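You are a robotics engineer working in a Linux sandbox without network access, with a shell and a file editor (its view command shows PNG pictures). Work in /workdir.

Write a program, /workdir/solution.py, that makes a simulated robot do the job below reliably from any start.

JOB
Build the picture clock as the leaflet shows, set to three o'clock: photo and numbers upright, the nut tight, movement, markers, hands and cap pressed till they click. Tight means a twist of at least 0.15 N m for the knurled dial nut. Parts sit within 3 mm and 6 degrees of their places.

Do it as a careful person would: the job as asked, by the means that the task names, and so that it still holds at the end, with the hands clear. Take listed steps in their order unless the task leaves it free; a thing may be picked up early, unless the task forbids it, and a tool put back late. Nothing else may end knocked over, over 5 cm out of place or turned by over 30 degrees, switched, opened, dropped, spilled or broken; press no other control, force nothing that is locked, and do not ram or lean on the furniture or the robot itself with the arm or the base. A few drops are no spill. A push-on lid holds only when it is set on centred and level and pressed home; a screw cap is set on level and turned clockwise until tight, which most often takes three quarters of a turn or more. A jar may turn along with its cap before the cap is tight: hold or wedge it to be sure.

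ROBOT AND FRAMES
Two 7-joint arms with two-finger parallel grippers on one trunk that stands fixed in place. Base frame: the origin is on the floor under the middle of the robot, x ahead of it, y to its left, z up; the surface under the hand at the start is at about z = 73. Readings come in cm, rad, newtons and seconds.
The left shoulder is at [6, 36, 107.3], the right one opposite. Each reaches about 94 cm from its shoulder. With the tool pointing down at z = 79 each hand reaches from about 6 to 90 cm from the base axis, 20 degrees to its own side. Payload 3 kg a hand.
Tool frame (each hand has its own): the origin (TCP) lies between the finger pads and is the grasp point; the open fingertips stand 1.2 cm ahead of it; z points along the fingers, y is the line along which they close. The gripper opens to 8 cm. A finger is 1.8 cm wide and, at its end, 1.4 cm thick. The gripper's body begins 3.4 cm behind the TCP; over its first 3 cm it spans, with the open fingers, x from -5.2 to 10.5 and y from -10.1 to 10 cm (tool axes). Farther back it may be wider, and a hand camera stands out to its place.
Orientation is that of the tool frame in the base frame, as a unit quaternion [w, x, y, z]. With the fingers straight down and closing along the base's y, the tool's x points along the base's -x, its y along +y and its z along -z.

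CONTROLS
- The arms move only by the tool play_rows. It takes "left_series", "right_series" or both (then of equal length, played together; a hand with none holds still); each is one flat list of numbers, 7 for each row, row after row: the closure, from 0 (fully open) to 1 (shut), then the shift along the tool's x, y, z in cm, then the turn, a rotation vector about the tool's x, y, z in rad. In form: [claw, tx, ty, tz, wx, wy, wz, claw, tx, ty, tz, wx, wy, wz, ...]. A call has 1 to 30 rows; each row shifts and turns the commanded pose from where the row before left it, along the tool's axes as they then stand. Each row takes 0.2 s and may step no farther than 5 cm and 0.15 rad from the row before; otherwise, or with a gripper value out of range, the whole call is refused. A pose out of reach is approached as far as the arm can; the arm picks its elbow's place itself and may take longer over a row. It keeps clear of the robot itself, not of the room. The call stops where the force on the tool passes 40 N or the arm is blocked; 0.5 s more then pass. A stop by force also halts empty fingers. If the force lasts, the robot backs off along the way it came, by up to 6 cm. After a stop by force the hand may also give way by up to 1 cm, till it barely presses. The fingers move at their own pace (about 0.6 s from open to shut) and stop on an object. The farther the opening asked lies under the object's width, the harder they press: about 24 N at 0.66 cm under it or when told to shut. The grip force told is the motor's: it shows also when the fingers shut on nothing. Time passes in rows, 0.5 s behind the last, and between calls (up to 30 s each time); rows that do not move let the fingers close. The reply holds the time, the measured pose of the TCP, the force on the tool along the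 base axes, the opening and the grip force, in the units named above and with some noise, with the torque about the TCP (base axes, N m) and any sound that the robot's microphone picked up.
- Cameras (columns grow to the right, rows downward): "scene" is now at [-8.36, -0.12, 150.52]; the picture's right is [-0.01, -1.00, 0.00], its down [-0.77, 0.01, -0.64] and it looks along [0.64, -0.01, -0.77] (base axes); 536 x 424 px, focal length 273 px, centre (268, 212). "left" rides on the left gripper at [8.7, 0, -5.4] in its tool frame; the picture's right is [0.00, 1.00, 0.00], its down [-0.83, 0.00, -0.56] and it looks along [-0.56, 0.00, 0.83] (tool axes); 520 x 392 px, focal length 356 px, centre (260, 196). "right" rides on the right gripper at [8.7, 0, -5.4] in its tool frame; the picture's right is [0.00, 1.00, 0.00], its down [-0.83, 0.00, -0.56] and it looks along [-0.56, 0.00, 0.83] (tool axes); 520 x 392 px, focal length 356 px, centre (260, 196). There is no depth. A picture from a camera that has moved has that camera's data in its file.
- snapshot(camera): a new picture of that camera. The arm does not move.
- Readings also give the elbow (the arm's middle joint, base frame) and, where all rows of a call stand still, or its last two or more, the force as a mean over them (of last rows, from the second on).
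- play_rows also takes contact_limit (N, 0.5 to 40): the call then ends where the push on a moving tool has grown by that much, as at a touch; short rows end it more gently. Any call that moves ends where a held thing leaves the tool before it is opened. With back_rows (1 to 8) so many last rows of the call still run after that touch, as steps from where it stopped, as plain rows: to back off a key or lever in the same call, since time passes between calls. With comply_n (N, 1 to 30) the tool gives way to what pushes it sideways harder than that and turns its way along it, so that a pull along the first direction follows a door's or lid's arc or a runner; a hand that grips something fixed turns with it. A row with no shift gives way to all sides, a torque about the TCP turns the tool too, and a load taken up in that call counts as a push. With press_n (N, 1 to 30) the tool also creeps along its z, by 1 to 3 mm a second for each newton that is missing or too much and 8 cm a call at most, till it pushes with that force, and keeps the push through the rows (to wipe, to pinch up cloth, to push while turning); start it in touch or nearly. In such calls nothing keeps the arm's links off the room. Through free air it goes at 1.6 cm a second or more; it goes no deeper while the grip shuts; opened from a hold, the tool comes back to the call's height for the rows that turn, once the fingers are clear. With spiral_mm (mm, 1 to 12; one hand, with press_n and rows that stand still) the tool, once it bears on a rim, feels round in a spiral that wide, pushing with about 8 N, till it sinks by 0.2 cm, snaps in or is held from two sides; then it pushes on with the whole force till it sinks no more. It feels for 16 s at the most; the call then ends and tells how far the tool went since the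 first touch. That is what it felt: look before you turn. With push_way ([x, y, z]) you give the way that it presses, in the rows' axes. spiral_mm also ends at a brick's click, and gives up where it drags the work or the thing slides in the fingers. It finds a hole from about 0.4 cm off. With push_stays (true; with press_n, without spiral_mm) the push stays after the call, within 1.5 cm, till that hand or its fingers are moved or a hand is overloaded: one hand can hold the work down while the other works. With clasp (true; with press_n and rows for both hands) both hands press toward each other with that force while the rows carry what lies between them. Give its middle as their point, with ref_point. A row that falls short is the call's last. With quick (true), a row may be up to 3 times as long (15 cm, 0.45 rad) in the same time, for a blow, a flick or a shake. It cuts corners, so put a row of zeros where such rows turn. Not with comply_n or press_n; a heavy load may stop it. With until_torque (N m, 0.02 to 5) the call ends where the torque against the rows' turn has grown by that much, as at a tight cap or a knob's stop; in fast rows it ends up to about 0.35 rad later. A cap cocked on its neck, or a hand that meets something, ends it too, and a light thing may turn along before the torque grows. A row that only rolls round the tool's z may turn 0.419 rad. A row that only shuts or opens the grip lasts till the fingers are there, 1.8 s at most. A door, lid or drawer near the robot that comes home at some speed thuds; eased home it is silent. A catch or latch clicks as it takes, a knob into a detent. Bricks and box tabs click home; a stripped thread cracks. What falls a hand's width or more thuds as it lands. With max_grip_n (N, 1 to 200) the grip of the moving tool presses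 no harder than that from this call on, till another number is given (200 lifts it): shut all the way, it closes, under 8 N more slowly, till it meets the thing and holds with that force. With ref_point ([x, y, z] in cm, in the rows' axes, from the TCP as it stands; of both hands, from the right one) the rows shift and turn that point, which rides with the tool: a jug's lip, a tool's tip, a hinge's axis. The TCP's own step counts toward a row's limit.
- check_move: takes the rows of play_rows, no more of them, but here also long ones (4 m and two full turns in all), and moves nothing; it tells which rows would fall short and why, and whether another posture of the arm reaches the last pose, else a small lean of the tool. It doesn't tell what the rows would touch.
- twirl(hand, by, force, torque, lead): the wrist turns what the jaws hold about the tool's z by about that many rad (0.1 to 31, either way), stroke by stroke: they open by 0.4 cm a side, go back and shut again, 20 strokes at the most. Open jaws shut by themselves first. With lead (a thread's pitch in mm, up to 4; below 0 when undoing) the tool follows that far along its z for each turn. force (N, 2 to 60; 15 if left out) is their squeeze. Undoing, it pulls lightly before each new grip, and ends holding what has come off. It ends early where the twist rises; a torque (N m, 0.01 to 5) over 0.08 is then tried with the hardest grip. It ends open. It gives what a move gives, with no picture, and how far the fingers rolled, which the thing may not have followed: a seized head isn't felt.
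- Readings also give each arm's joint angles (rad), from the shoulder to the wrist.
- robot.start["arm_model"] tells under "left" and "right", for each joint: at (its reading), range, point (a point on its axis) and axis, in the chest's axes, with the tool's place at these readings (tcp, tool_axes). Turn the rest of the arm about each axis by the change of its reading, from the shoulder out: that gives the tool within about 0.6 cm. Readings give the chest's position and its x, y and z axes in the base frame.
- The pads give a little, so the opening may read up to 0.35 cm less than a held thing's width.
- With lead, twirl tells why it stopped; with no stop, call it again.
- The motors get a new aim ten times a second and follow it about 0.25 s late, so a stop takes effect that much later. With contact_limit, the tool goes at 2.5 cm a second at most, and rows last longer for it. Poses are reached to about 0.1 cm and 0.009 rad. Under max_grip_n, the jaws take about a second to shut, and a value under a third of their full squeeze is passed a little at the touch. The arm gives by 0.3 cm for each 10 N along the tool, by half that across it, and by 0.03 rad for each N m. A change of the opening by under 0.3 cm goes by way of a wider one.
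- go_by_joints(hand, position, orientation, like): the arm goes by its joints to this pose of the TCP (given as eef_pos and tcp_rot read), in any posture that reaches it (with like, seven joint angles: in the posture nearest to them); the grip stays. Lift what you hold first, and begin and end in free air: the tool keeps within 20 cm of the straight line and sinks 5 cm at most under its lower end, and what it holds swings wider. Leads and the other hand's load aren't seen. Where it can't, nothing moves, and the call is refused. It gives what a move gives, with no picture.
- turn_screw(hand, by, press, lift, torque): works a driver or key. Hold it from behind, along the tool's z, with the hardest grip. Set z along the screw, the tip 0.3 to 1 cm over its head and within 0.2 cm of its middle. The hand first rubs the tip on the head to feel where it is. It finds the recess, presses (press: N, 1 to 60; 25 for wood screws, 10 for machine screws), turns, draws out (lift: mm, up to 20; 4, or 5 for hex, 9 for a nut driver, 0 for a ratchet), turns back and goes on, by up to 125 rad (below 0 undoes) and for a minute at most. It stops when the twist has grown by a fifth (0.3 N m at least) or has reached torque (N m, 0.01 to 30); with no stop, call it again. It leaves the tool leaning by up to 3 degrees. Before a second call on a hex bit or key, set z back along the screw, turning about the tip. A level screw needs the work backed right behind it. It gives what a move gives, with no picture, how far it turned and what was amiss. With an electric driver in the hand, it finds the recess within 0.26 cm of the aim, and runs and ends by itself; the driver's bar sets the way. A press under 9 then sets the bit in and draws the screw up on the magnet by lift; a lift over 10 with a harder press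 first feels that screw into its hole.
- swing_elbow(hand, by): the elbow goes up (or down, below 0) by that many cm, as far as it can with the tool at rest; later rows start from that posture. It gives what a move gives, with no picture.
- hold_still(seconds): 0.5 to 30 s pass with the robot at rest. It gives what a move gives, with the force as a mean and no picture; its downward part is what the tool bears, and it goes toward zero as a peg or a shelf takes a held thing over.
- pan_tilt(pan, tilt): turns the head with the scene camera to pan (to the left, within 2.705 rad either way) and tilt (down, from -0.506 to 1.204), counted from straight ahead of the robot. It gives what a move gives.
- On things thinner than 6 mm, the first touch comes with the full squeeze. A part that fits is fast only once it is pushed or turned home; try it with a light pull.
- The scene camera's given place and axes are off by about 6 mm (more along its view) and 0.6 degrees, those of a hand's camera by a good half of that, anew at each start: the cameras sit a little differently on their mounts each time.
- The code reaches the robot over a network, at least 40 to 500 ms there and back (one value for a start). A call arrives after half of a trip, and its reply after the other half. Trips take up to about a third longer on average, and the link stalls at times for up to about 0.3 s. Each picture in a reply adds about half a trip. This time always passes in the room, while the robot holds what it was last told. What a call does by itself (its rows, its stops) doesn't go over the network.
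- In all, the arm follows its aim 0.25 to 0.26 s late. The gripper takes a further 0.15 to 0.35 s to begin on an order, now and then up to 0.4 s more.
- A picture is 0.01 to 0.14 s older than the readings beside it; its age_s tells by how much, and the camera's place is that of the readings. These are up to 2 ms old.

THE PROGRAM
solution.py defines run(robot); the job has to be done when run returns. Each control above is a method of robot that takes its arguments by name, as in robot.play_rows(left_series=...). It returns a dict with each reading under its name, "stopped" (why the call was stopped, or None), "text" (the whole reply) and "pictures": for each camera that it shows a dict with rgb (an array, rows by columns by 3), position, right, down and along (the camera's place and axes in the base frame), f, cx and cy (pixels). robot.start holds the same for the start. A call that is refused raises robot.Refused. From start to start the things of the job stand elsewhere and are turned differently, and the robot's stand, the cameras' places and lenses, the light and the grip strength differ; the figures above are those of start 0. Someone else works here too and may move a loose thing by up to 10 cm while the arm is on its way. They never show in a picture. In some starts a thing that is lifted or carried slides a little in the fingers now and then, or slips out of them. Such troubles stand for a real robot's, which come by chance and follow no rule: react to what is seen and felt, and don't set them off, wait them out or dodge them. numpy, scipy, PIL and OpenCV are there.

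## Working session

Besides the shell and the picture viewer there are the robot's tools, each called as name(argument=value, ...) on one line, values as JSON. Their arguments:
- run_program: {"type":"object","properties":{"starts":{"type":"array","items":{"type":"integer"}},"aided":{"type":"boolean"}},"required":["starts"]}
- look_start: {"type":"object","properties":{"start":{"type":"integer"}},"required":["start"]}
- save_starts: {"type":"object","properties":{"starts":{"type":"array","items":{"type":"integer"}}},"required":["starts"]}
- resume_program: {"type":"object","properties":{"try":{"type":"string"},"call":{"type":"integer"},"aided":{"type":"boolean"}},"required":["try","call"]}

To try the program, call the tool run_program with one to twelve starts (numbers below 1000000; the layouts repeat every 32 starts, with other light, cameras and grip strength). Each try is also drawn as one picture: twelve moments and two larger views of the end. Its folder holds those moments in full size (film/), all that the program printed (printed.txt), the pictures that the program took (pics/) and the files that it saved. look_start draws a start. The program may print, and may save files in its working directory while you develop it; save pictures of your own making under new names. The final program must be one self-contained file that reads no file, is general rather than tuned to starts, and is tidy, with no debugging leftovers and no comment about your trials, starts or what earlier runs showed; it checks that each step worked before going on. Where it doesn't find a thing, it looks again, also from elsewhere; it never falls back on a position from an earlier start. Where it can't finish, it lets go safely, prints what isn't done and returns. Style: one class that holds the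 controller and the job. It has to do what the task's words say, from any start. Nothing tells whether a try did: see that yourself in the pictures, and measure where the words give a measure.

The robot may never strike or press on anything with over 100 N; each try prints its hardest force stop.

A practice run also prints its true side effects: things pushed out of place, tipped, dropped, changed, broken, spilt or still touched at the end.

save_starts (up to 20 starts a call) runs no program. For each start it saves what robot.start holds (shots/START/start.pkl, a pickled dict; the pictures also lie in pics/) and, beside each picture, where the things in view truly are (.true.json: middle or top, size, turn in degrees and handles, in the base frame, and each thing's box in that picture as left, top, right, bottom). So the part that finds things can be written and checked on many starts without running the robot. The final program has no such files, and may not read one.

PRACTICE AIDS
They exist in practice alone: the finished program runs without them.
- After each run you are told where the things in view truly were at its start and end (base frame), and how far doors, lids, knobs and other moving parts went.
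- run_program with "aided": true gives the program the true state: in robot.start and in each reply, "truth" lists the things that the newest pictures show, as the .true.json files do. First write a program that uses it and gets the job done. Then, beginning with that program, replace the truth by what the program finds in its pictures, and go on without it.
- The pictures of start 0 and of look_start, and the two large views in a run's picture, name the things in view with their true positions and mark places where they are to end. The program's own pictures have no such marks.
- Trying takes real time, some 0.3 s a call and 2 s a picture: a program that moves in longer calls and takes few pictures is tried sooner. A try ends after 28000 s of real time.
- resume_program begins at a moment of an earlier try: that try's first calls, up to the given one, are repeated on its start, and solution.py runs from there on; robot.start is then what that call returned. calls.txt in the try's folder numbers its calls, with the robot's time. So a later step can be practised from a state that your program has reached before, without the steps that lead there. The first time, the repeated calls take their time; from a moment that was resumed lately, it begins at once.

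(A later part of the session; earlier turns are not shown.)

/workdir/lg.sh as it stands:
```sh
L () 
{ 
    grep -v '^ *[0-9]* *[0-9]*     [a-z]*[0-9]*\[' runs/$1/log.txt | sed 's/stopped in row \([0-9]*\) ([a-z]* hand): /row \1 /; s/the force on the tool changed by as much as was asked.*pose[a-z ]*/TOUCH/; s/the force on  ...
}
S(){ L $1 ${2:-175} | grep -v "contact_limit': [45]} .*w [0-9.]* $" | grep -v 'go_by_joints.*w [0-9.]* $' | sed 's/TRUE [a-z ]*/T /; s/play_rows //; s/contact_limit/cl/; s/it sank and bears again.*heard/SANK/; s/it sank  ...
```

```bash
cd /workdir; cat dev/d_reach.py
```

```text
# ---------------------------------------------------------------- room for the hand and reach of the arm

SIDES = {"left": 1, "right": -1}
UPPER_ARM, FOREARM = 32.65, 39.25
PARKED = {hand: tool_pose((40, 37 * side, 108), 0) for hand, side in SIDES.items()}
READY = {hand: tool_pose((62, 16 * side, 102), -0.3 * side) for hand, side in SIDES.items()}


def lattice(xs, ys, zs, spacing):
    """Points on the sides and on the leading face of a box in the tool's frame."""
    points = np.array(list(product(*(np.linspace(*ends, 2 + int(np.ptp(ends) / spacing)) for ends in (xs, ys, zs)))))
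    return points[(points == points.max(0)).any(1) | (points == points.min(0))[:, :2].any(1)]


FINGER = np.vstack([lattice((-0.9, 0.9), (0, 1.4), (-0.7, 1.2), 0.65),
                    [(x, y, z) for x in (-1.1, 0, 1.1) for y, z in ((2.1, -1.6), (2.8, -2.6))]])
BODY = np.vstack([lattice((-2.1, 2.1), (-10.2, 10.2), (-4.6, -3.4), 1.3), lattice((-2.2, 2.2), (-10.2, 10.2), (-13, -6), 2.3),
                  lattice((-5.2, -2), (-1.6, 1.6), (-8.5, -4.5), 1.3), lattice((3, 10.5), (-1.5, 1.5), (-8.3, -5.3), 1.4),
                  *[np.c_[ring(4.6, count=14), np.full(14, z)] for z in (-11, -14, -17, -20, -23, -27)]])
SIGHT = np.linspace((1.7, 0, -1.5), (8.6, 0, -7.5), 9)
WRIST = np.vstack([np.c_[ring(7 * np.cos(a), count=14), np.full(14, -7 * np.sin(a))] for a in (0, 0.6, 1.1, 1.4)])


def widened(heights):
    """The heights as the fingers and the hand's body must respect them, each with four growing margins."""
    def grown(margins):
        return np.dstack([cv2.dilate(heights, disc(beside)) + TABLE + over for beside, over in margins])

    return Bag(fingers=grown(((0.2, 0.08), (0.2, 0.08), (0.4, 0.08), (0.8, 0.08))),
               body=grown(((0.4, 0.2), (0.8, 0.35), (1.4, 0.5), (2.6, 0.8))))


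def posture(hand, tools):
    """For each tool pose: the wrist's place and bend, the arm's spare reach, the yaw, and the last joint's turn off its middle."""
    shoulder, along = np.array([6, 36 * SIDES[hand], 107.3]), tools[:, :3, 2]
    flange = tools[:, :3, 3] - 20.7 * along
    outward = unit((flange - shoulder) * (1, 1, 0))
    wrist = flange - 8.8 * unit(outward - along * (outward * along).sum(1, keepdims=True))
    span = np.linalg.norm(wrist - shoulder, axis=1)
    forearm_dip = (np.arccos(np.clip((FOREARM ** 2 + span ** 2 - UPPER_ARM ** 2) / (2 * FOREARM * span), -1, 1))
                   - np.arcsin((wrist - shoulder)[:, 2] / span) + 0.21)
    middle = np.arctan2(outward[:, 1], outward[:, 0]) - SIDES[hand] * np.pi / 4
    twist = wrap(np.arctan2(-tools[:, 0, 1], tools[:, 1, 1]) - middle)
    return Bag(wrist=wrist, bend=np.arccos(np.clip((outward * along).sum(1), -1, 1)) - forearm_dip,
               slack=UPPER_ARM + FOREARM - span, yaw=middle + twist, twist=twist)


def intrusion(heights, tools, points, origins=None):
    """For each tool pose and margin, how far the points lie under the heights."""
    world = (points @ tools[:, :3, :3].transpose(0, 2, 1) if origins is None else points) \
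        + (tools[:, :3, 3] if origins is None else origins)[:, None]
    return (heights[map_cells(world)] - np.float32(world[..., 2:])).max(1)


def finger_points(opening):
    return np.vstack([(FINGER + (0, opening / 2, 0)) * (1, side, 1) for side in (1, -1)])


def effort(hand, tools, opening, room, lenient=False):
    """How awkward each tool pose is for the hand: 0 with room and reach to spare, infinite where it can't be."""
    tools = np.reshape(tools, (-1, 4, 4))
    arm, across = posture(hand, tools), -SIDES[hand] * tools[:, 1, 3]
    slack, twist = arm.slack, np.abs(arm.twist)
    cost = ramp(-slack, -4, -0.7) + 0.6 * ramp(twist, 1.2, 2.55) + ramp(across, 6, 24)
    cost += 4 * ramp(-slack, -0.7, 0.3) + 2 * ramp(twist, 2.55, 2.8) + 3 * ramp(-arm.bend, 0.3, 0.6)
    cost[(slack < 0.7 - 0.7 * lenient) | (slack > 46 + 3 * lenient) | (twist > 2.55 + 0.25 * lenient) | (across > 24 + lenient)] = np.inf
    possible = np.flatnonzero(np.isfinite(cost))
    for chunk in (possible[k:k + 300] for k in range(0, len(possible), 300)):
        for depth in (intrusion(room.fingers, tools[chunk], finger_points(opening)),
                      np.maximum(intrusion(room.body, tools[chunk], BODY),
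                                 intrusion(room.body, tools[chunk], WRIST, arm.wrist[chunk]))):
            cost[chunk] += np.array([np.inf, 3 if lenient else np.inf, 1.2, 0.35, 0])[(depth <= 0).sum(1)]
    return cost


def path(hand, start, end, step=4.0, turn=0.14):
    """Tool poses from start (left out) to end, turning the way that the last joint allows."""
    ends = np.array([start, end])
    first, last = (np.r_[tool[:3, 3], yaw, turn_between(np.eye(4), inverse(tool_pose((0, 0, 0), yaw)) @ tool)]
                   for tool, yaw in zip(ends, posture(hand, ends).yaw))
    way = last - first
    count = int(max(np.linalg.norm(way[:3]) / step, (abs(way[3]) + np.linalg.norm(way[4:])) / turn)) + 1
    return [tool_pose(x[:3], x[3]) @ rigid(turn=x[4:]) for x in np.linspace(first, last, count + 1)[1:]]


def sweep(hand, start, goals, step=4.0, turn=0.14):
    poses = [start]
    for goal in goals:
        poses += path(hand, poses[-1], goal, step, turn)
    return poses


def raised(tool, by):
    return shifted(tool, by * UP)


def route(hand, start, end, load, room):
    """Waypoints from start to end: up as far as the fingers and their load need, across and down."""
    def drawn_in(tool, by, height):
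        inward = np.r_[(42, 8 * SIDES[hand]) - tool[:2, 3], 0]
        return shifted(tool, inward * min(1, by / (np.linalg.norm(inward) + 1e-6)) + max(0, height - tool[2, 3]) * UP)

    def waypoints(first, last, height):
        return [drawn_in(start, 0, height), drawn_in(start, first, height), drawn_in(end, last, height), drawn_in(end, 0, height)]

    options = []
    for first, last in ((0, 0), (10, 0), (0, 10), (10, 10), (22, 22)):
        tools = np.array(sweep(hand, start, waypoints(first, last, 0), 1.5))
        arm = posture(hand, tools)
        depth = np.max([intrusion(room.body, tools, load), intrusion(room.body, tools, BODY),
                        intrusion(room.body, tools, WRIST, arm.wrist)], 0)[:, 1:] + 1.0
        for margin, risk in enumerate((8, 3, 0)):
            height = np.max((tools[:, 2, 3] + depth[:, margin])[depth[:, margin] > 0], initial=TABLE)
            cost = risk + max(0, height - 82) + 0.3 * (first + last) + 20 * max(0, 0.5 - arm.slack.min())
            options.append((cost, first, last, height))
    _, first, last, height = min(options)
    if height > 112:
        raise RuntimeError("there is no clear way for the hand")
    return waypoints(first, last, height) + [end]


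# ---------------------------------------------------------------- the leaflet's steps and how to hold the parts

def handling(width, band, low, entry, force):
    """How to hold and fit a part: its width between the fingers, the heights on it that they may pinch, the
    least height of the fingertips over its foot, how high over its seat it can first touch, and the push."""
    return Bag(width=width, band=band, low=low, entry=entry, force=force)


HANDLING = {
    "movement": handling(1.2, (2.2, 3.8), 2.0, 3.1, 20), "photo": handling(3.36, (0.45, 1.4), 0.57, 4.5, 10),
    "nut": handling(2.6, (0, 0.76), 0.2, 3.1, 5), "tile": handling(2.6, (0.8, 1.7), 1.08, 0.8, 12),
    "stud": handling(1.6, (0.8, 1.6), 1.08, 0.8, 12), "hour": handling(1.8, (0, 0.8), 0.2, 2.2, 12),
    "minute": handling(1.8, (0, 0.8), 0.2, 1.3, 12), "cap": handling(1.62, (0, 0.8), 0.18, 0.5, 12),
    "candle": handling(2.2, (6.0, 7.8), 5.8, 0, 0),
}
BLADES = {"hour": (1, 0, 0), "minute": (0, 1, 0)}
UPRIGHTING = [(0, 0), (0.15, 1.5), (0.55, 3.5), (0.95, 4), (1.3, 4.5), (QUARTER, 5), (1.75, 5.5), (1.85, 6.5), (1.95, 8)]  # (tilt when put down, cost)


def leaflet_steps(case):
    def step(name, kind, seat, number=None):
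        return Bag(name=name, kind=kind, seat=rigid(seat), number=number, surveys=0, done=False)

    holes = sorted(STUD_HOLES, key=lambda hole: carry(case, (*hole, 0))[1])
    return [step("movement", "movement", (0, 0, 0.5)), step("photo", "photo", (0, 0, 2.3), 0), step("nut", "nut", (0, 0, 3.7)),
            *[step(f"tile {number}", "tile", (*hole, CASE_TOP - PIN), number) for number, hole in TILE_HOLES.items()],
            *[step(f"stud {k + 1}", "stud", (*hole, CASE_TOP - PIN)) for k, hole in enumerate(holes)],
            step("hour hand", "hour", (0, 0, 4.6)), step("minute hand", "minute", (0, 0, 5.5)), step("cap", "cap", (0, 0, 6.3))]


def upright(part):
    return lean(part.pose) < 0.2


def lowest(points, pose):
    return carry(pose, points)[:, 2].min()


def slides(tool, yaw, line):
    """Level shifts of the tool that keep enough of the line between its pads, as (tool pose, cost); the best first."""
    found = []
    for slide in np.linspace(-1.6, 1.6, 17):
        slid = shifted(tool, slide * np.array([np.cos(yaw), np.sin(yaw), 0]))
        x, _, z = ((line - slid[:3, 3]) @ slid[:3, :3]).T
        pinched = (np.abs(x) < 0.75) & (z < 1.2)
        length = pinched.mean() * np.linalg.norm(line[-1] - line[0])
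        if length > 0.28:
            found.append((slid, 4 * max(0, 0.55 - length) + 0.8 * abs(x[pinched].mean()) + 2 * max(0, z[pinched].mean() - 0.9)))
    return sorted(found, key=lambda grasp: grasp[1])


def grasps(part, manner):
    """Ways to pinch the part, as a list of groups of (tool pose, cost); those of a group differ only by a shift.

    A part that stands upright, or has a wide foot, is taken by its top; another one wherever it lies free.
    A rough pinch comes from any side, so that the part may turn as the fingers close. One that is
    set aside has the part by one finger, which sweeps it along the table toward the other.
    """
    how, axis, corners = HANDLING[part.kind], part.pose[:3, 2], SHAPES[part.kind].corners
    floor, tilted = lowest(corners, part.pose), abs(axis[2]) < 0.95 and not manner.rough
    by_its_top = not manner.aside and (upright(part) or part.kind in SPINNING and axis[2] > -0.65 and not manner.rough)
    frame = part.pose if by_its_top else yawed((0, 0, floor), np.arctan2(axis[1], axis[0]) if tilted else heading(part.pose))
    pose = inverse(frame) @ part.pose
    line = carry(pose, np.outer(np.linspace(*how.band, 17), UP))
    count = 4 if part.kind == "tile" and not manner.rough else 48 if manner.lenient else 24
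    pitches = (0, -0.2, 0.2, -0.35, 0.35, -0.5, 0.5, 0.6, -0.65, -0.8) if upright(part) or manner.aside else \
        np.arange(-1.5, 1.55, 0.1) if by_its_top else np.arange(-0.88, 0.6, 0.08)
    groups = []
    for yaw, pitch in product(turns(2 if tilted and not by_its_top else count), pitches):
        tool, limit = tool_pose(line[8], yaw, pitch), how.low if by_its_top else 0.15
        cost = (2.5 if by_its_top or manner.rough else 0.5) * abs(pitch) + 6 * abs((frame @ tool)[2, 1])
        if manner.rough:
            across = carry(inverse(tool) @ pose, corners)[:, 1]
            spare = manner.opening - np.ptp(across)
            tool = tool @ rigid((0, (across.min() + across.max() + manner.aside * (spare - 0.5)) / 2, 0))
            cost += abs(np.sin(2 * yaw)) if spare > 0.3 else np.inf
        if part.kind in BLADES:
            toward_camera = tool_pose((0, 0, 0), yaw)[:3, 0] @ pose[:3, :3] @ BLADES[part.kind]
            cost += 0.8 * (1 - toward_camera) if abs(toward_camera) > 0.6 else 3
            cost += 0 if by_its_top or manner.rough or abs(toward_camera) > 0.95 else np.inf
            limit += 0.1 * (abs(toward_camera) <= 0.6)
        if cost < np.inf and (frame @ tool)[2, 2] < -0.6:
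            tool = raised(tool, max(limit - lowest(FINGER, tool), -0.3))
            groups.append([(frame @ slid, cost + more) for slid, more in slides(tool, yaw, line)
                           if lowest(finger_points(manner.opening), frame @ slid) > floor + 0.12][:6])
    return [group for group in groups if group]


def touches(part):
    """Ways to set the tip of one open finger on the part's top or on its blade, grouped like grasps."""
    points = [np.r_[hub_of(part)[:2], carry(part.pose, SHAPES[part.kind].corners)[:, 2].max()]]
    if part.kind in BLADES:
        blade = np.array(BLADES[part.kind])
        points.append(carry(part.pose, ((SHAPES[part.kind].corners @ blade).max() - 0.8) * blade + 0.15 * UP))
    groups = []
    for point, yaw, pitch, side in product(points, turns(48), (-0.2, -0.5, -0.65, -0.8), (1, -1)):
        tool = tool_pose(point, yaw, pitch) @ rigid(turn=(0.02 * side, 0, 0)) @ rigid((0.9, -4.7 * side, -1.2))
        groups.append([(tool, abs(pitch))])
    return groups


def pickups(part, hand, room, manner, failures=()):
    """The grasps that the hand can reach, as (the tool's pose in the part's frame, cost); the best first.

    A grasp costs more if the camera can't see the part from it or if one like it has failed. After two, it is left out.
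    """
    def distrust(tool):
        alike = sum(gap(old, tool) < 2 and np.linalg.norm(turn_between(old, tool)) < 0.5 for old in failures)
        return (0, 3, np.inf)[min(alike, 2)] + 3 * (intrusion(room.fingers, tool[None], SIGHT)[0, 0] > 0)

    groups = touches(part) if manner.drags else grasps(part, manner)
    costs = iter(effort(hand, [tool for group in groups for tool, _ in group], manner.opening, room, manner.lenient))
    best = [min(((tool, cost + next(costs)) for tool, cost in group), key=lambda grasp: grasp[1]) for group in groups]
    holds = [(inverse(part.pose) @ tool, cost + distrust(tool)) for tool, cost in best]
    return sorted((hold for hold in holds if hold[1] < np.inf), key=lambda hold: hold[1])


def manner_of(opening, lenient=True, rough=False, aside=0, drags=False):
    """A way to go about a part: the fingers' opening, whether the hand may come very near other things, and the kind of hold."""
    return Bag(opening=opening, lenient=lenient, rough=rough, aside=aside, drags=drags)


def manners(part):
    """Ways to go about picking the part up, from the safest to the last resort."""
    width = HANDLING[part.kind].width
    ways = [manner_of(width + 1.2, False), manner_of(width + 0.5, False), manner_of(width + 0.35)]
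    if part.kind == "tile" or part.kind in (*ROUND, *BLADES) and not upright(part):
        ways += [manner_of(width + more, rough=True) for more in (1.4, 1.0, 0.6)]
    if part.kind not in (*LARGE, "candle"):
        ways += [manner_of(opening, lenient, True, aside) for lenient in (False, True) for opening in (4.5, 6, 8) for aside in (1, -1)]
    return ways


def access(part, heights, failures):
    """The cost of the safest way to pinch the part among these heights; infinite if there is none."""
    room = widened(heights)
    for rank, manner in enumerate(manner for manner in manners(part) if not manner.aside):
        costs = [cost for hand in SIDES for _, cost in pickups(part, hand, room, manner, failures)]
        if costs:
            return 2 * rank + min(costs)
    return np.inf


def layings(part, hold, spots, yaw, rough):
    """Poses to put the held part down in, as (pose, cost): upright, or else nearer to it, or at least in the open."""
    now, closing = lean(part.pose), (part.pose @ hold)[:3, 1]
    tilts = [(now, 0 if upright(part) else 12 + 12 * part.layings)]
    if not rough:
        tilts = [(0, 0)] if upright(part) else tilts + [(tilt, cost) for tilt, cost in UPRIGHTING if tilt < now - 0.3]
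    for (tilt, cost), axis in product(tilts, (closing, -closing) if now > 3 else [unit(np.cross(part.pose[:3, 2], UP))]):
        turned = rigid(turn=(now - tilt) * axis) @ part.pose
        if (turned @ hold)[2, 2] < -0.55:
            turned = raised(turned, TABLE - min(lowest(SHAPES[part.kind].corners, turned), lowest(FINGER, turned @ hold) - 0.12))
            fall = lowest(SHAPES[part.kind].corners, turned) - TABLE
            for turn in turns(12):
                pose = yawed((0, 0, 0), turn) @ turned
                astray = 0 if part.kind in ROUND else 0.2 * abs(wrap(heading(pose) - yaw))
                for place, crowding in spots:
                    yield shifted(pose, np.r_[place - pose[:2, 3], 0]), cost + crowding + astray + (10 if tilt < 0.2 else 1) * fall


def cheapest_moves(hand, options, release, room, lenient=False):
    """Of the options (hold, end pose of the part, cost), those whose end the hand can reach, with their whole cost."""
    costs = effort(hand, [end @ hold for hold, end, _ in options], release, room, lenient) + [cost for _, _, cost in options]
    return [Bag(hand=hand, hold=options[k][0], end=options[k][1], cost=costs[k]) for k in np.argsort(costs)[:12] if costs[k] < np.inf]


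def open_spots(heights, count=3):
    """Places on the table where both hands have the most room to put a part down, as (place, cost)."""
    cost = (ramp(-distance_to(heights > 0), -8, -2.5) * 3 + ramp(-distance_to(heights > 3), -13, -5)
            + np.linalg.norm((PLACES - (44, 0)) / (14, 22), axis=-1) ** 2 + 9 * (PLACES[..., 0] < 36))
    spots = []
    for _ in range(count):
        cell = np.unravel_index(cost.argmin(), CELLS)
        spots.append((map_place(cell), 0.5 * cost[cell]))
        cost[away_from(map_place(cell)) < 7] = np.inf
    return spots


def viewing_pose(point, yaw, pitch, distance):
    """The tool pose whose camera looks at the point from that far."""
    camera = tool_pose((0, 0, 0), yaw, pitch) @ MOUNT
    return tool_pose(point - distance * camera[:3, 2] - camera[:3, 3], yaw, pitch)
```

```bash
cd /workdir; cat dev/a_geometry.py
```

```text
"""Builds the picture clock as its leaflet shows it, set to three o'clock.

Every part is a small solid model. Parts are found, and followed in the fingers, by laying
the model's edges on the pictures of the hand cameras. Lengths are in cm, angles in rad.
"""
import re
from itertools import cycle, product
from types import SimpleNamespace as Bag

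import cv2
import numpy as np
from scipy import ndimage
from scipy.spatial.transform import Rotation

TABLE = 73.0
UP = np.array([0.0, 0.0, 1.0])
QUARTER = np.pi / 2


# ---------------------------------------------------------------- poses (4 x 4 matrices)

def rigid(at=(0, 0, 0), turn=(0, 0, 0)):
    pose = np.eye(4)
    pose[:3, :3] = cv2.Rodrigues(np.array(turn, float))[0]
    pose[:3, 3] = at
    return pose


def yawed(at, yaw):
    return rigid(at, (0, 0, yaw))


def inverse(pose):
    return np.linalg.inv(pose)


def carry(pose, points):
    return np.asarray(points) @ pose[:3, :3].T + pose[:3, 3]


def nudged(pose, step):
    """The pose shifted by step[:3] and turned about its own origin by step[3:], in outer axes."""
    out = rigid(turn=step[3:]) @ pose
    out[:3, 3] = pose[:3, 3] + step[:3]
    return out


def shifted(pose, shift):
    return rigid(shift) @ pose


def turn_between(first, second):
    return Rotation.from_matrix(second[:3, :3] @ first[:3, :3].T).as_rotvec()


def gap(first, second):
    """Level distance between two poses."""
    return float(np.hypot(*(first[:2, 3] - second[:2, 3])))


def heading(pose):
    return float(np.arctan2(pose[1, 0], pose[0, 0]))


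def lean(pose):
    return float(np.arccos(np.clip(pose[2, 2], -1, 1)))


def wrap(angle, period=2 * np.pi):
    return (angle + period / 2) % period - period / 2


def unit(vectors):
    return vectors / np.maximum(np.linalg.norm(vectors, axis=-1, keepdims=True), 1e-9)


def best_of(scored):
    """Of the pairs (score, thing), the thing with the highest score."""
    return max(scored, key=lambda pair: pair[0])[1]


def tool_pose(at, yaw, pitch=0.0):
    """Fingers down. At yaw 0 they close along y; pitch swings them away from the camera's side."""
    return yawed(at, yaw) @ rigid(turn=(0, np.pi - pitch, 0))


# ---------------------------------------------------------------- solid models

def ring(radius, x=0.0, y=0.0, count=24):
    angle = (np.arange(count) + 0.5) * 2 * np.pi / count
    return np.c_[x + radius * np.cos(angle), y + radius * np.sin(angle)]


def oblong(x0, x1, y0, y1):
    return np.array([(x0, y0), (x1, y0), (x1, y1), (x0, y1)], float)


def square(half, x=0.0, y=0.0):
    return oblong(x - half, x + half, y - half, y + half)


def solid(outline, levels, paint):
    """A convex body: the outline (anticlockwise), scaled at each (scale, height) of levels."""
    rings = np.array([np.c_[np.multiply(outline, s), np.full(len(outline), z)] for s, z in levels])
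    ahead = np.roll(rings, -1, axis=1)
    sides = unit(np.cross(ahead[:-1] - rings[:-1], rings[1:] - rings[:-1]))
    lid = np.broadcast_to(UP, rings[:1].shape)
    faces = np.concatenate([-lid, sides, lid])
    edges = [(rings, ahead, faces[:-1], faces[1:], True),
             (rings[:-1], rings[1:], np.roll(sides, 1, axis=1), sides, len(outline) < 12)]
    normals = np.vstack([-UP, sides.reshape(-1, 3), UP])
    anchors = np.vstack([rings[0, 0], rings[:-1].reshape(-1, 3), rings[-1, 0]])
    return Bag(edges=edges, paint=paint, corners=rings.reshape(-1, 3),
               planes=(normals, (normals * anchors).sum(1)))


def prism(outline, low, high, paint):
    return solid(outline, [(1, low), (1, high)], paint)


def lathe(levels, paint):
    return solid(ring(1.0), levels, paint)


def mark(outline, height, facing=1):
    """A line on a level face: the rim of a hole, or print."""
    points = np.c_[outline, np.full(len(outline), height)]
    normal = np.broadcast_to(UP * facing, points.shape)
    return Bag(edges=[(points, np.roll(points, -1, axis=0), normal, normal, True)], paint=None, corners=None)


def shape(spacing, *pieces, probe=0.11):
    """Pieces joined into a model that holds points along all of its edges."""
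    rows = []
    for piece in pieces:
        for *arrays, sharp in piece.edges:
            for start, end, one, other in zip(*(np.reshape(a, (-1, 3)) for a in arrays)):
                length = np.linalg.norm(end - start)
                count = max(1, round(length / spacing))
                for share in (np.arange(count) + 0.5) / count:
                    rows.append((start + share * (end - start), (end - start) / length, one, other,
                                 length / count, sharp, PAINTS.index(piece.paint)))
    points, along, one, other, length, sharp, paint = (np.array(column) for column in zip(*rows))
    bodies = [piece for piece in pieces if piece.corners is not None]
    corners = np.vstack([body.corners for body in bodies])
    return Bag(points=points, along=along, one=one, other=other, length=length, sharp=sharp, paint=paint,
               bodies=bodies, corners=corners, middle=(corners.min(0) + corners.max(0)) / 2,
               extent=np.linalg.norm(np.ptp(corners, axis=0)) / 2, probe=probe)


def clock_hand(hole, blade):
    return shape(0.3, prism(ring(0.9), 0, 0.8, "dark"), prism(np.array(blade), 0, 0.15, "dark"),
                 mark(ring(hole, count=12), 0.8), mark(ring(hole, count=12), 0, -1))


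PAINTS = ("no wood", "brass", "dark", "blue", None)
SHOWS_AS = np.float32([(1, 0, 1, 1), (0, 1, 0, 0), (0, 0, 1, 0), (0, 0, 0, 1)])  # dark and blue are no wood either
TILE_HOLES = {9: (-7.8, 0), 6: (0, -7.8), 3: (7.8, 0), 12: (0, 7.8)}
STUD_HOLES = [(4.5, 7.8), (7.8, 4.5), (7.8, -4.5), (4.5, -7.8), (-4.5, -7.8), (-7.8, -4.5), (-7.8, 4.5), (-4.5, 7.8)]
RACK_SQUARE_HOLES = [(-8.1, 5.6), (2.7, 0), (8.1, 0), (-2.7, -5.6)]
RACK_ROUND_HOLES = [h for h in product((-8.1, -2.7, 2.7, 8.1), (-5.6, 0, 5.6)) if h not in RACK_SQUARE_HOLES]
POCKET = [(-2.53, -3.63), (2.53, -3.63), (2.53, -2.1), (4.6, -2.1), (4.6, 0.7), (2.53, 0.7), (2.53, 2.23),
          (-2.53, 2.23), (-2.53, 0.7), (-4.6, 0.7), (-4.6, -2.1), (-2.53, -2.1)]
CASE_TOP, CASE_FLOOR, RACK_TOP, RECESS, PIN = 3.6, 2.1, 1.6, 5.63, 0.8

SHAPES = {
    "case": shape(0.6, prism(square(10), 0, CASE_FLOOR, None),
                  *[prism(bar, CASE_FLOOR, CASE_TOP, None) for bar in (
                      oblong(-10, 10, RECESS, 10), oblong(-10, 10, -10, -RECESS),
                      oblong(RECESS, 10, -10, 10), oblong(-10, -RECESS, -10, 10))]),
    "case face": shape(0.5, prism(square(10), 0, CASE_TOP, None), mark(square(RECESS), CASE_TOP),
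                       *[mark(square(0.62, *h), CASE_TOP) for h in TILE_HOLES.values()],
                       *[mark(ring(0.41, *h, count=10), CASE_TOP) for h in STUD_HOLES]),
    "pocket": shape(0.4, prism(square(0.01), 0, 0.01, None), mark(np.array(POCKET), CASE_FLOOR)),
    "rack": shape(0.5, prism(oblong(-10.6, 10.6, -8.2, 8.2), 0, RACK_TOP, None),
                  *[mark(square(0.62, *h), RACK_TOP) for h in RACK_SQUARE_HOLES],
                  *[mark(ring(0.42, *h, count=10), RACK_TOP) for h in RACK_ROUND_HOLES]),
    "movement": shape(0.35, prism(oblong(-2.5, 2.5, -3.6, 2.2), 0, 1.6, "no wood"),
                      mark(oblong(-1.83, 1.83, -3.05, -1.8), 1.6), prism(ring(0.6, count=16), 1.6, 4.0, None),
                      prism(ring(0.4, count=12), 4.0, 4.9, None), prism(ring(0.2, count=12), 4.9, 6.3, None), probe=0.45),
    "photo": shape(0.5, prism(square(5.6), 0, 0.4, "no wood"), prism(ring(1.68), 0.4, 1.4, None),
                   mark(ring(0.66, count=12), 1.4), probe=0.6),
    "nut": shape(0.3, lathe([(1.2, 0), (1.3, 0.12), (1.3, 0.68), (1.2, 0.8)], "brass"),
                 mark(ring(0.63, count=16), 0.8), mark(ring(0.63, count=16), 0, -1)),
    "tile": shape(0.25, prism(square(1.27), PIN, 1.67, "dark"), prism(square(0.58), 0, PIN, "dark")),
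    "stud": shape(0.2, lathe([(0.78, 0.78), (0.78, 1.52), (0.66, 1.67)], "brass"),
                  solid(ring(1.0, count=12), [(0.33, 0), (0.4, 0.08), (0.4, 0.78)], "brass")),
    "hour": clock_hand(0.44, [(0.8, -0.28), (2.65, -0.58), (4.2, -0.08), (4.2, 0.08), (2.65, 0.58), (0.8, 0.28)]),
    "minute": clock_hand(0.24, [(0.28, 0.8), (0.4, 3.8), (0.08, 6.2), (-0.08, 6.2), (-0.4, 3.8), (-0.28, 0.8)]),
    "cap": shape(0.2, lathe([(0.81, 0), (0.81, 0.8), (0.46, 1.1)], "brass"), mark(ring(0.24, count=8), 0, -1)),
    "candle": shape(0.4, prism(ring(1.1), 0, 8.0, "no wood"), prism(square(0.04), 8.0, 8.8, None), probe=0.3),
    "leaflet": shape(5.0, prism(oblong(0, 0.3, -21, 21), 0, 29.7, None)),
    "hanger": shape(0.5, prism(oblong(-1.5, 1.5, 10, 12.7), 0, 0.6, None)),
}


def turns(count, period=2 * np.pi):
    return np.arange(count) * period / count


def traits(paint, widths, hub, rests, falls=(), roam=0.5, twins=(0,)):
    """How to know a part: the paint and half widths of its blob, the middle of its thickest piece, the
    (tilt, spins, yaws) that it usually rests in and those that only a fall leaves it in, how far the
    blob may lie from that middle, and turns that look alike."""
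    return Bag(paint=paint, widths=widths, hub=np.array(hub, float), rests=rests, falls=list(falls), roam=roam,
               twins=twins)


def either_face(yaws):
    return [(0, [0], yaws), (np.pi, [0], yaws)]


KINDS = {
    "movement": traits("dark", (1.0, 4), (0, -0.7, 0.8), [(0, [0], turns(12, np.pi))],
                       [(QUARTER, turns(2, np.pi), turns(18)), (2.03, (0, -QUARTER), turns(24)),
                        (2.2, [QUARTER], turns(24))], 3.0, turns(4)),
    "photo": traits("blue", (1.0, 7), (0, 0, 0.4), [(0, [0], turns(12, QUARTER))], roam=5.0),
    "nut": traits("brass", (0.3, 1.9), (0, 0, 0.4), [(0, [0], [0]), (QUARTER, [0], turns(6, np.pi))]),
    "tile": traits("dark", (0.5, 2.3), (0, 0, 1.25),
                   either_face(turns(6, QUARTER)) + [(0.85, [0], turns(16)), (QUARTER, [0], turns(16))], roam=1.0),
    "stud": traits("brass", (0.3, 1.5), (0, 0, 1.25),
                   either_face([0]) + [(1.1, [0], turns(12)), (QUARTER, [0], turns(12))]),
    "hour": traits("dark", (0.5, 1.5), (0, 0, 0.4), [(0, [0], turns(24))],
                   [(np.pi, [0], turns(24)), (QUARTER, (1.45, -1.45), turns(24))], 0.9),
    "minute": traits("dark", (0.5, 1.5), (0, 0, 0.4), [(0, [0], turns(36))],
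                     [(np.pi, [0], turns(36)), (QUARTER, (-0.13, 3.27), turns(36))], 0.9),
    "cap": traits("brass", (0.3, 1.5), (0, 0, 0.5), either_face([0]) + [(QUARTER, [0], turns(8))]),
    "candle": traits("no wood", (0.5, 1.5), (0, 0, 4), [(0, [0], [0])]),
}
SIX = [(0.3, 0.62), (0.05, 0.72), (-0.22, 0.56), (-0.34, 0.12), (-0.26, -0.28), (0, -0.44), (0.26, -0.32),
       (0.35, -0.04), (0.24, 0.2), (0, 0.27), (-0.3, 0.08)]
NUMERALS = {
    6: [SIX],
    9: [[(-x, 0.28 - y) for x, y in SIX]],
    3: [[(-0.32, 0.52), (0, 0.72), (0.3, 0.55), (0.26, 0.26), (-0.05, 0.15), (0.28, 0.04), (0.34, -0.22), (0, -0.44), (-0.34, -0.24)]],
    12: [[(-0.78, 0.5), (-0.46, 0.72), (-0.46, -0.44)], [(-0.78, -0.44), (-0.16, -0.44)],
         [(0.18, 0.5), (0.48, 0.72), (0.78, 0.52), (0.68, 0.2), (0.18, -0.3), (0.18, -0.44), (0.8, -0.44)]],
}
ROUND = ("nut", "stud", "cap", "candle")
MARKERS = ("tile", "stud")
LARGE = ("movement", "photo")
SPINNING = ("movement", "photo", "hour", "minute")  # pinched by a round piece
LOOK_ALIKES = {"tile": "tile", "stud": "cap", "cap": "stud", "hour": "minute", "minute": "hour"}
LEAFLET_LEAN = 0.32
```

```bash
cd /workdir; . lg.sh; S 039_start213 170 | grep -v "go_by_joints\|fits \|calib" | awk '/INJECT drop minute/{f=1} f' | head -22;  echo; S 039_start206 170 | grep -v "go_by_joints\|fits \|calib" | awk '/INJECT drop hour/{f=1} f' | head -24; echo;  S 039_start209 170 | grep -v "go_by_joints\|fits \|calib" | awk '/INJECT drop mov/{f=1} f' | head -26
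```

```text
 578   1267   INJECT drop minute 13 21 [71.82 -16.36 84.89 y141 p0]
 579   1269 !! Setback: the part slipped out of the fingers
 579   1269 FREE
 580   1270 STEP minute hand real 2303 cpu 299
 580   1270   search [ 71.83 -16.38  84.89]
 586   1279     new ['minute[69.49 -19.19 75.70 h-89.0 l0.0] m0.64'] gone []
 587   1279   choose minute[69.49 -19.19 75.70 h-89.0 l0.0] m0.64 right   OFF ROUGH cost 2.3 open 8.0 [69.54 -22.04 77.05 y-179 p-0] -> [41.61 -7.70 74.35 y151 p-0]
 591   1313   inspect True minute[69.43 -19.17 75.70 h-89.1 l0.0] m0.64 d[-0.06  0.02  0.  ] r[ 0.    0.   -0.09] T [72.1, -19.1, 76.2] y-89.0 t0
 597   1328     {'cl': 2.5} pos [69.41, -22.02, 77.07] F [-0.8, 0.1, 0.2] w 6.08 row 3 TOUCH
 598   1329     {'cl': 2.5} pos [69.42, -22.02, 77.07] F [-0.1, 0.4, -0.5] w 6.08 row 2 TOUCH
 599   1330   picked w False 6.99 bend [0.6] [-0.239, 0.838, 0.485, 1.763, -0.574, 0.684, -2.595]
 599   1330 !! Setback: the part is fast in the case
 599   1330 FREE
 600   1332 STEP minute hand real 2405 cpu 325
 600   1332   search [100.3  -34.32  73.4 ]
 608   1346     new ['cap[85.41 -30.64 h-0.4 l0.0] m0.62'] gone ['stud[85.26 -30.60 74.67 h179.8 l180.0] m0.50']
 608   1346   search [ 90.47 -29.11  73.4 ]
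 614   1353     new ['minute[90.49 -16.17 73.58 h-175.5 l176.3] m0.38', 'minute[89.92 -29.09 73.73 h111.5 l28.8] m0.45', 'minute[78.66 -25.04 h84.1 l0.0] m0.38'] go
 614   1353 SURVEY
 658   1430   case [72.88 -15.12 h-90.7 l0.0] rack [70.95 12.51 73.00 h-89.9 l0.0] cpu 91
 661   1464   choose minute[69.58 -19.87 75.70 h-79.3 l0.0] m0.62 right   OFF ROUGH cost 3.9 open 8.0 [70.11 -22.68 77.33 y-169 p29] -> [42.05 -7.90 74.63 y161 p29]
 665   1475   inspect True minute[69.58 -19.83 75.70 h-79.5 l0.0] m0.76 d[0.   0.04 0.  ] r[ 0.    0.   -0.16] T [72.2, -19.3, 76.2] y-80.0 t0

 640   1376   INJECT drop hour 19 24 [62.92 -10.23 85.67 y74 p-29]
 641   1378 !! Setback: the part slipped out of the fingers
 641   1378 FREE
 642   1379 STEP hour hand real 2400 cpu 326
 642   1379   search [ 62.92 -10.26  85.66]
 650   1392     new ['hour[59.06 -10.65 76.62 h-91.0 l175.3] m0.58', 'minute[62.89 -4.37 75.70 h-91.5 l0.0] m0.54'] gone []
 651   1392   choose hour[85.92 -43.88 73.20 h-176.0 l36.3] m0.41 right    aside cost 9.7 open 3.0 [86.57 -44.10 74.79 y179 p10] -> [38.05 2.79 74.68 y151 p46]
 653   1426   inspect None hour[86.30 -43.86 73.20 h-177.8 l36.3] m0.04 d[0.38 0.02 0.  ] r[ 0.  -0.  -1.8] T [83.6, -39.5, 73.4] y-131.0 t0
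 653   1426 !! Setback: the part is not where it was
 653   1426 FREE
 654   1428 STEP hour hand real 2607 cpu 414
 654   1428   search [ 86.53 -43.92  73.53]
 661   1439     new [] gone []
 667   1476   sure minute[81.57 -37.76 h-131.2 l0.0] m0.66 -> minute[81.57 -37.76 73.00 h-131.2 l0.0] m0.66 T [83.6, -39.5, 73.4] y-131.0 t0
 673   1485   sure minute[62.89 -4.37 75.70 h-91.5 l0.0] m0.54 -> minute[62.89 -4.37 75.70 h-91.5 l0.0] m0.54 T [63.0, -2.5, 76.7] y-91.0 t0
 673   1485   search [ 83.31 -19.57  73.8 ]
 679   1494     new [] gone []
 679   1494   search [80.   47.04 74.26]
 688   1540     new [] gone []
 688   1540   search [ 20.75 -17.62  74.27]
 694   1561     new [] gone []
 694   1561   search [ 86.14 -34.63  73.8 ]
 703   1579     new [] gone []
 703   1579   search [80.7  -2.84 73.4 ]

  88    155   INJECT drop movement 18 33 [54.47 -11.47 85.69 y132 p11]
  89    157 !! Setback: the part slipped out of the fingers
  89    157 FREE
  90    158 STEP movement real 441 cpu 74
  90    158   search [ 54.47 -11.49  85.69]
  96    165     new ['movement[42.41 -15.86 76.79 h-69.6 l126.6] m0.77'] gone []
 100    185   choose movement[42.41 -15.86 76.79 h-69.6 l126.6] m0.77 left    aside cost 9.3 open 2.4 [39.56 -16.92 75.53 y-160 p52] -> [35.08 7.26 78.03 y-160 p-43]
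 103    197     {'cl': 5} pos [39.41, -16.97, 78.95] F [-0.1, -0.1, 1.4] w 2.41 row 10 TOUCH
 104    197   inspect None movement[42.39 -15.86 76.79 h-69.2 l126.6] m0.70 d[-0.03  0.01  0.  ] r[-0.    0.    0.39] T [40.5, -16.6, 74.4] y-69.0 t127
 104    197 !! Setback: the part is not where it was
 104    197 FREE
 105    202 STEP movement real 509 cpu 93
 105    202   search [ 42.17 -15.93  75.75]
 114    221     new ['movement[42.43 -15.88 76.82 h-68.8 l126.9] m0.71'] gone []
 118    244   choose movement[42.43 -15.88 76.82 h-68.8 l126.9] m0.71 left    aside cost 12.6 open 2.4 [39.60 -16.97 75.55 y-159 p52] -> [35.08 7.24 78.02 y-159 p-43]
 121    255     {'cl': 5} pos [39.64, -16.98, 79.15] F [0.0, -0.1, 0.5] w 2.41 row 9 TOUCH
 122    255   inspect None movement[42.41 -15.88 76.82 h-69.0 l126.9] m0.72 d[-0.02  0.    0.  ] r[ 0.    0.   -0.22] T [40.5, -16.6, 74.4] y-69.0 t127
 122    255 !! Setback: the part is not where it was
 122    255 FREE
 123    260 STEP movement real 596 cpu 113
 123    260   search [ 42.2  -15.95  75.78]
 132    279     new ['movement[42.46 -15.92 76.82 h-68.5 l126.8] m0.71'] gone []
 132    279   search [51.39 38.64 74.29]
 141    312     new [] gone []
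 141    312   search [74.6 -0.6]
 147    322     new [] gone []
```

```bash
cd /workdir; cat dev/b_vision.py
```

```text
# ---------------------------------------------------------------- pictures

MOUNT = rigid((8.64, 0, -5.37)) @ rigid(turn=(0, -0.597, 0)) @ rigid(turn=(0, 0, QUARTER))
FLAT, FREE = (1.0, 1.0, 0, 0, 0, 0.3), (1.0, 1.0, 0.5, 0.3, 0.3, 0.3)


def finger_outlines(width):
    """For each finger, corners that span its pad and its shank, in the tool's frame."""
    pad = list(product((-0.9, 0.9), (0, 1.4), (-0.7, 1.2)))
    shank = list(product((-1.05, 1.05), (0.7, 1.5), (-0.7,))) + list(product((-1.1, 1.1), (1.4, 2.8), (-2.6,)))
    return [(np.array(part) + (0, width / 2, 0)) * (1, side, 1) for side in (1, -1) for part in (pad, shank)]


def ramp(values, low, high):
    return np.clip((values - low) / (high - low), 0, 1)


def hues(rgb):
    """Red over green and green over blue, as logarithms."""
    return np.log(np.float32(rgb) + 8) @ np.float32([[1, 0], [-1, 1], [0, -1]])


def wood_hue(pictures):
    """The colour that most of a camera's pictures of the table show."""
    seen = np.vstack([hues(cv2.blur(picture["rgb"], (5, 5))[:280:6, ::6]).reshape(-1, 2) for picture in pictures])
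    warm = seen[(seen.sum(1) > np.percentile(seen.sum(1), 45)) & (seen.sum(1) < np.percentile(seen.sum(1), 95))]
    return np.median(warm, 0)


def paint_map(smooth, wood):
    """How much each pixel looks like each of the PAINTS."""
    red, green = np.moveaxis(hues(smooth) - wood, 2, 0)
    timber = ramp(cv2.GaussianBlur(2.2 * red - green, (0, 0), 1.0), -0.1, -0.06)
    small = cv2.resize(smooth[..., 0], None, fx=0.25, fy=0.25, interpolation=cv2.INTER_AREA)
    around = cv2.morphologyEx(cv2.medianBlur(np.uint8(small), 11), cv2.MORPH_CLOSE, np.ones((27, 27), np.uint8))
    if timber.mean() > 0.15:
        around = np.minimum(around, np.percentile(smooth[..., 0][timber > 0.5], 80))
    shade = np.log((cv2.resize(np.float32(around), smooth.shape[1::-1]) + 8) / (smooth[..., 0] + 8))
    blue = ramp(-red, 0.28, 0.4) * ramp(-green, 0.1, 0.25)
    brass = ramp(green - 1.2 * red, 0.07, 0.25) * ramp(red, -0.2, -0.1)
    dark = ramp(shade, 0.2, 0.65) * ramp(-red - green, 0.05, 0.25) * (1 - blue)
    return np.uint8(255 * np.dstack([1 - timber * (1 - dark), brass, dark, blue]))


def make_view(picture, hand, width, camera):
    """A hand camera's picture with its edge and colour maps. camera: the error of its mount, its colour of wood."""
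    axes = Rotation.from_matrix(np.array([picture[k] for k in ("right", "down", "along")]).T)
    told, rgb = rigid(picture["position"], axes.as_rotvec()), np.ascontiguousarray(picture["rgb"])
    smooth = cv2.GaussianBlur(np.float32(rgb), (0, 0), 0.8)
    mixed = smooth @ np.float32([[0.33, 0.8, 0.4], [0.45, -0.8, 0.6], [0.22, 0, -1.0]])
    level = cv2.GaussianBlur(mixed[..., 0], (0, 0), 2.0)[..., None] + 25
    dx, dy = (np.int16(cv2.Sobel(mixed, -1, k, 1 - k, scale=1250) / level) for k in (1, 0))
    view = Bag(hand=hand, width=width, wood=camera.wood, rgb=rgb, told=told, tool=picture["tool"], f=picture["f"],
               dx=dx, dy=dy, centre=np.array([picture["cx"], picture["cy"]]) - 0.5, paint=paint_map(smooth, camera.wood))
    aim_view(view, camera.fault)
    return view


def aim_view(view, fault):
    """Sets the camera's true pose and marks the pixels that the fingers leave free."""
    view.pose = view.told @ fault
    view.eye = view.pose[:3, 3]
    free = np.zeros(view.rgb.shape[:2], np.uint8)
    free[2:-2, 2:-2] = 1
    for corners in finger_outlines(view.width):
        fill_hull(free, project(view, carry(view.tool, corners)), 0)
    view.free = cv2.erode(free, np.ones((5, 5), np.uint8))


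def fill_hull(image, pixels, value):
    cv2.fillConvexPoly(image, cv2.convexHull(np.int32(np.round(np.multiply(pixels, 16)))), value, shift=4)


def project(view, points, pose=None):
    pose = view.pose if pose is None else pose
    local = (points - pose[:3, 3]) @ pose[:3, :3]
    return local[..., :2] / np.maximum(local[..., 2:], 0.5) * view.f + view.centre


def sample(image, pixels):
    """The image's values at these pixels (any leading shape), zero outside."""
    flat = np.float32(pixels).reshape(-1, pixels.shape[-2], 2)
    values = cv2.remap(image, flat, None, cv2.INTER_LINEAR)
    return np.float32(values.reshape(pixels.shape[:-1] + image.shape[2:]))


def magnification(view, point):
    """Pixels for one cm at that point."""
    return view.f / max((point - view.eye) @ view.pose[:3, 2], 1.0)


def hidden(points, eye, things):
    """Which of the points the things, given as (shape, pose), hide from the eye."""
    out = np.zeros(len(points), bool)
    for model, pose in things:
        back = inverse(pose)
        start = carry(back, points)
        ray = unit(carry(back, eye) - start)
        if np.linalg.norm(np.cross(model.middle - start, ray), axis=1).min() > model.extent:
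            continue
        for normals, offsets in (body.planes for body in model.bodies):
            slope = ray @ normals.T
            way = (offsets - 0.01 - start @ normals.T) / np.where(np.abs(slope) < 1e-9, 1e-9, slope)
            leaves = np.where(slope > -1e-9, way, np.inf).min(1)
            out |= leaves > np.maximum(np.where(slope <= -1e-9, way, -np.inf).max(1), 0) + 0.01
    return out


def visible(view, points, blockers=()):
    seen = sample(view.free, project(view, points)) > 0
    if seen.any():
        seen[seen] = ~hidden(points[seen], view.eye, blockers)
    return seen


def trace(view, model, pose, blockers=()):
    """The model's edge points that the view shows, with their pixels and outward normals."""
    sight = unit(carry(inverse(pose), view.eye) - model.points)
    one, other = (sight * model.one).sum(1), (sight * model.other).sum(1)
    rim = (one > 0) != (other > 0)
    keep = np.flatnonzero(rim | model.sharp & (np.minimum(one, other) > 0.12))
    itself = [(model, pose)] if len(model.bodies) > 1 else []
    if len(keep):
        keep = keep[visible(view, carry(pose, model.points[keep]), itself + list(blockers))]
    world = carry(pose, model.points[keep])
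    pixels = project(view, world)
    tangent = (project(view, world + 0.01 * model.along[keep] @ pose[:3, :3].T) - pixels) * 100
    outward = project(view, world + 0.01 * (model.one + model.other)[keep] @ pose[:3, :3].T) - pixels
    normal = unit(tangent[:, ::-1] * (1, -1))
    normal *= np.where((normal * outward).sum(1) < 0, -1, 1)[:, None]
    return Bag(view=view, points=model.points[keep], pixels=pixels, normal=normal, rim=rim[keep],
               paint=model.paint[keep], length=model.length[keep] * np.linalg.norm(tangent, axis=1),
               scale=magnification(view, carry(pose, model.middle)))


def traces(views, model, pose, blockers=()):
    return [edges for edges in (trace(view, model, pose, blockers) for view in views) if len(edges.points) > 3]


def edge_strength(view, pixels, normal):
    """How sharply the colour changes across the normal."""
    change = sample(view.dx, pixels) * normal[..., :1] + sample(view.dy, pixels) * normal[..., 1:]
    return np.sqrt(np.einsum("...i,...i", change, change)) / 1e4


def match(edges, reach):
    """Looks reach cm along each normal for the picture's edge; adds its pixel and a weight."""
    edges.reach = max(1.5, round(2 * reach * edges.scale) / 2)
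    steps = np.arange(-edges.reach - 0.5, edges.reach + 0.6, 0.5)
    pixels = edges.pixels[:, None] + edges.normal[:, None] * steps[:, None]
    strength = edge_strength(edges.view, pixels, edges.normal[:, None])
    peak = (strength[:, 1:-1] >= strength[:, :-2]) & (strength[:, 1:-1] > strength[:, 2:])
    merit = peak * np.sqrt(strength[:, 1:-1]) * np.exp(-0.5 * (steps[1:-1] / edges.reach) ** 2)
    best, row = merit.argmax(1) + 1, np.arange(len(pixels))
    before, top, after = (strength[row, best + k] for k in (-1, 0, 1))
    edges.offset = steps[best] + 0.25 * np.clip((before - after) / np.minimum(before - 2 * top + after, -1e-6), -1, 1)
    edges.found = edges.pixels + edges.normal * edges.offset[:, None]
    edges.clear = peak.any(1) * np.clip(top / 0.045, 0, 1)
    edges.length = edges.length * np.where(edges.rim | (edges.paint != PAINTS.index("brass")), 1.0, 0.3)
    edges.weight = edges.clear ** 2 * np.clip(edges.length / 4, 0, 1)
    return edges


def misfit(edges, pose, camera=None):
    return ((project(edges.view, carry(pose, edges.points), camera) - edges.found) * edges.normal).sum(1)


def descend(errors, matched, start, spread):
    """Robust least squares on errors(x) in pixels; spread is how far each x is expected from zero."""
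    weight = np.concatenate([edges.weight for edges in matched])
    tolerance = np.concatenate([np.full(len(edges.weight), edges.reach / 3) for edges in matched])
    x, free = start.copy(), np.flatnonzero(spread)
    now = errors(x)
    slope = np.array([(errors(x + 1e-4 * np.eye(len(x))[k]) - now) / 1e-4 for k in free]).T
    step = np.zeros(len(free))
    for _ in range(5):
        trust = weight / (1 + ((now + slope @ step) / tolerance) ** 2)
        step = -np.linalg.solve(slope.T * trust @ slope + np.diag(spread[free] ** -2.0),
                                slope.T * trust @ now + x[free] / spread[free] ** 2)
    x[free] += step
    return x


def refine(views, model, pose, spread=FLAT, reaches=(0.3, 0.2, 0.1, 0.05), blockers=(), frame=None):
    """Moves the pose, in the axes of frame or else the base's, till the model's edges lie on those of the views."""
    frame = yawed(carry(pose, model.middle), 0) if frame is None else frame
    local, x = inverse(frame) @ pose, np.zeros(6)

    def moved(y):
        return frame @ rigid(y[:3], y[3:]) @ local

    for reach in reaches:
        matched = [match(edges, reach) for edges in traces(views, model, moved(x), blockers)]
        if matched:
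            x = descend(lambda y: np.concatenate([misfit(edges, moved(y)) for edges in matched]),
                        matched, x, np.array(spread, float))
    return moved(x)


def agreement(views, model, pose, blockers=(), doubt=20.0):
    """The share of the model's visible edges that the views bear out; doubt pixels more count against it."""
    good, total = 0.0, doubt
    for edges in traces(views, model, pose, blockers):
        match(edges, 0.08)
        good += edges.length @ (edges.clear * np.exp(-(edges.offset / max(0.9, 0.05 * edges.scale)) ** 2))
        total += edges.length.sum()
    return good / total


def contrast(views, model, pose, shifts=((0, 0, 0),), blockers=()):
    """For each shift of the pose, how much more of the model's paint lies inside its outline than outside."""
    good, total = np.zeros(len(shifts)), 20.0
    middle = carry(pose, model.middle)
    for edges in traces(views, model, pose, blockers):
        world = carry(pose, edges.points)
        backed = hidden(world, 2 * world - edges.view.eye, [(model, pose)] * (len(model.bodies) > 1))
        rim = np.flatnonzero(edges.rim & ~backed & (edges.paint < PAINTS.index(None)))
        if len(rim):
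            moves = project(edges.view, middle + shifts) - project(edges.view, middle)
            across = edges.normal[rim] * max(1.3, model.probe * edges.scale)
            inside, outside = (sample(edges.view.paint, edges.pixels[rim] + side * across + moves[:, None])
                               for side in (-1, 1))
            change = np.einsum("ijk,jk->ij", inside - outside, SHOWS_AS[edges.paint[rim]]) / 255
            good += np.clip(change, -1, 1) @ edges.length[rim]
            total += edges.length[rim].sum()
    return good / total
```

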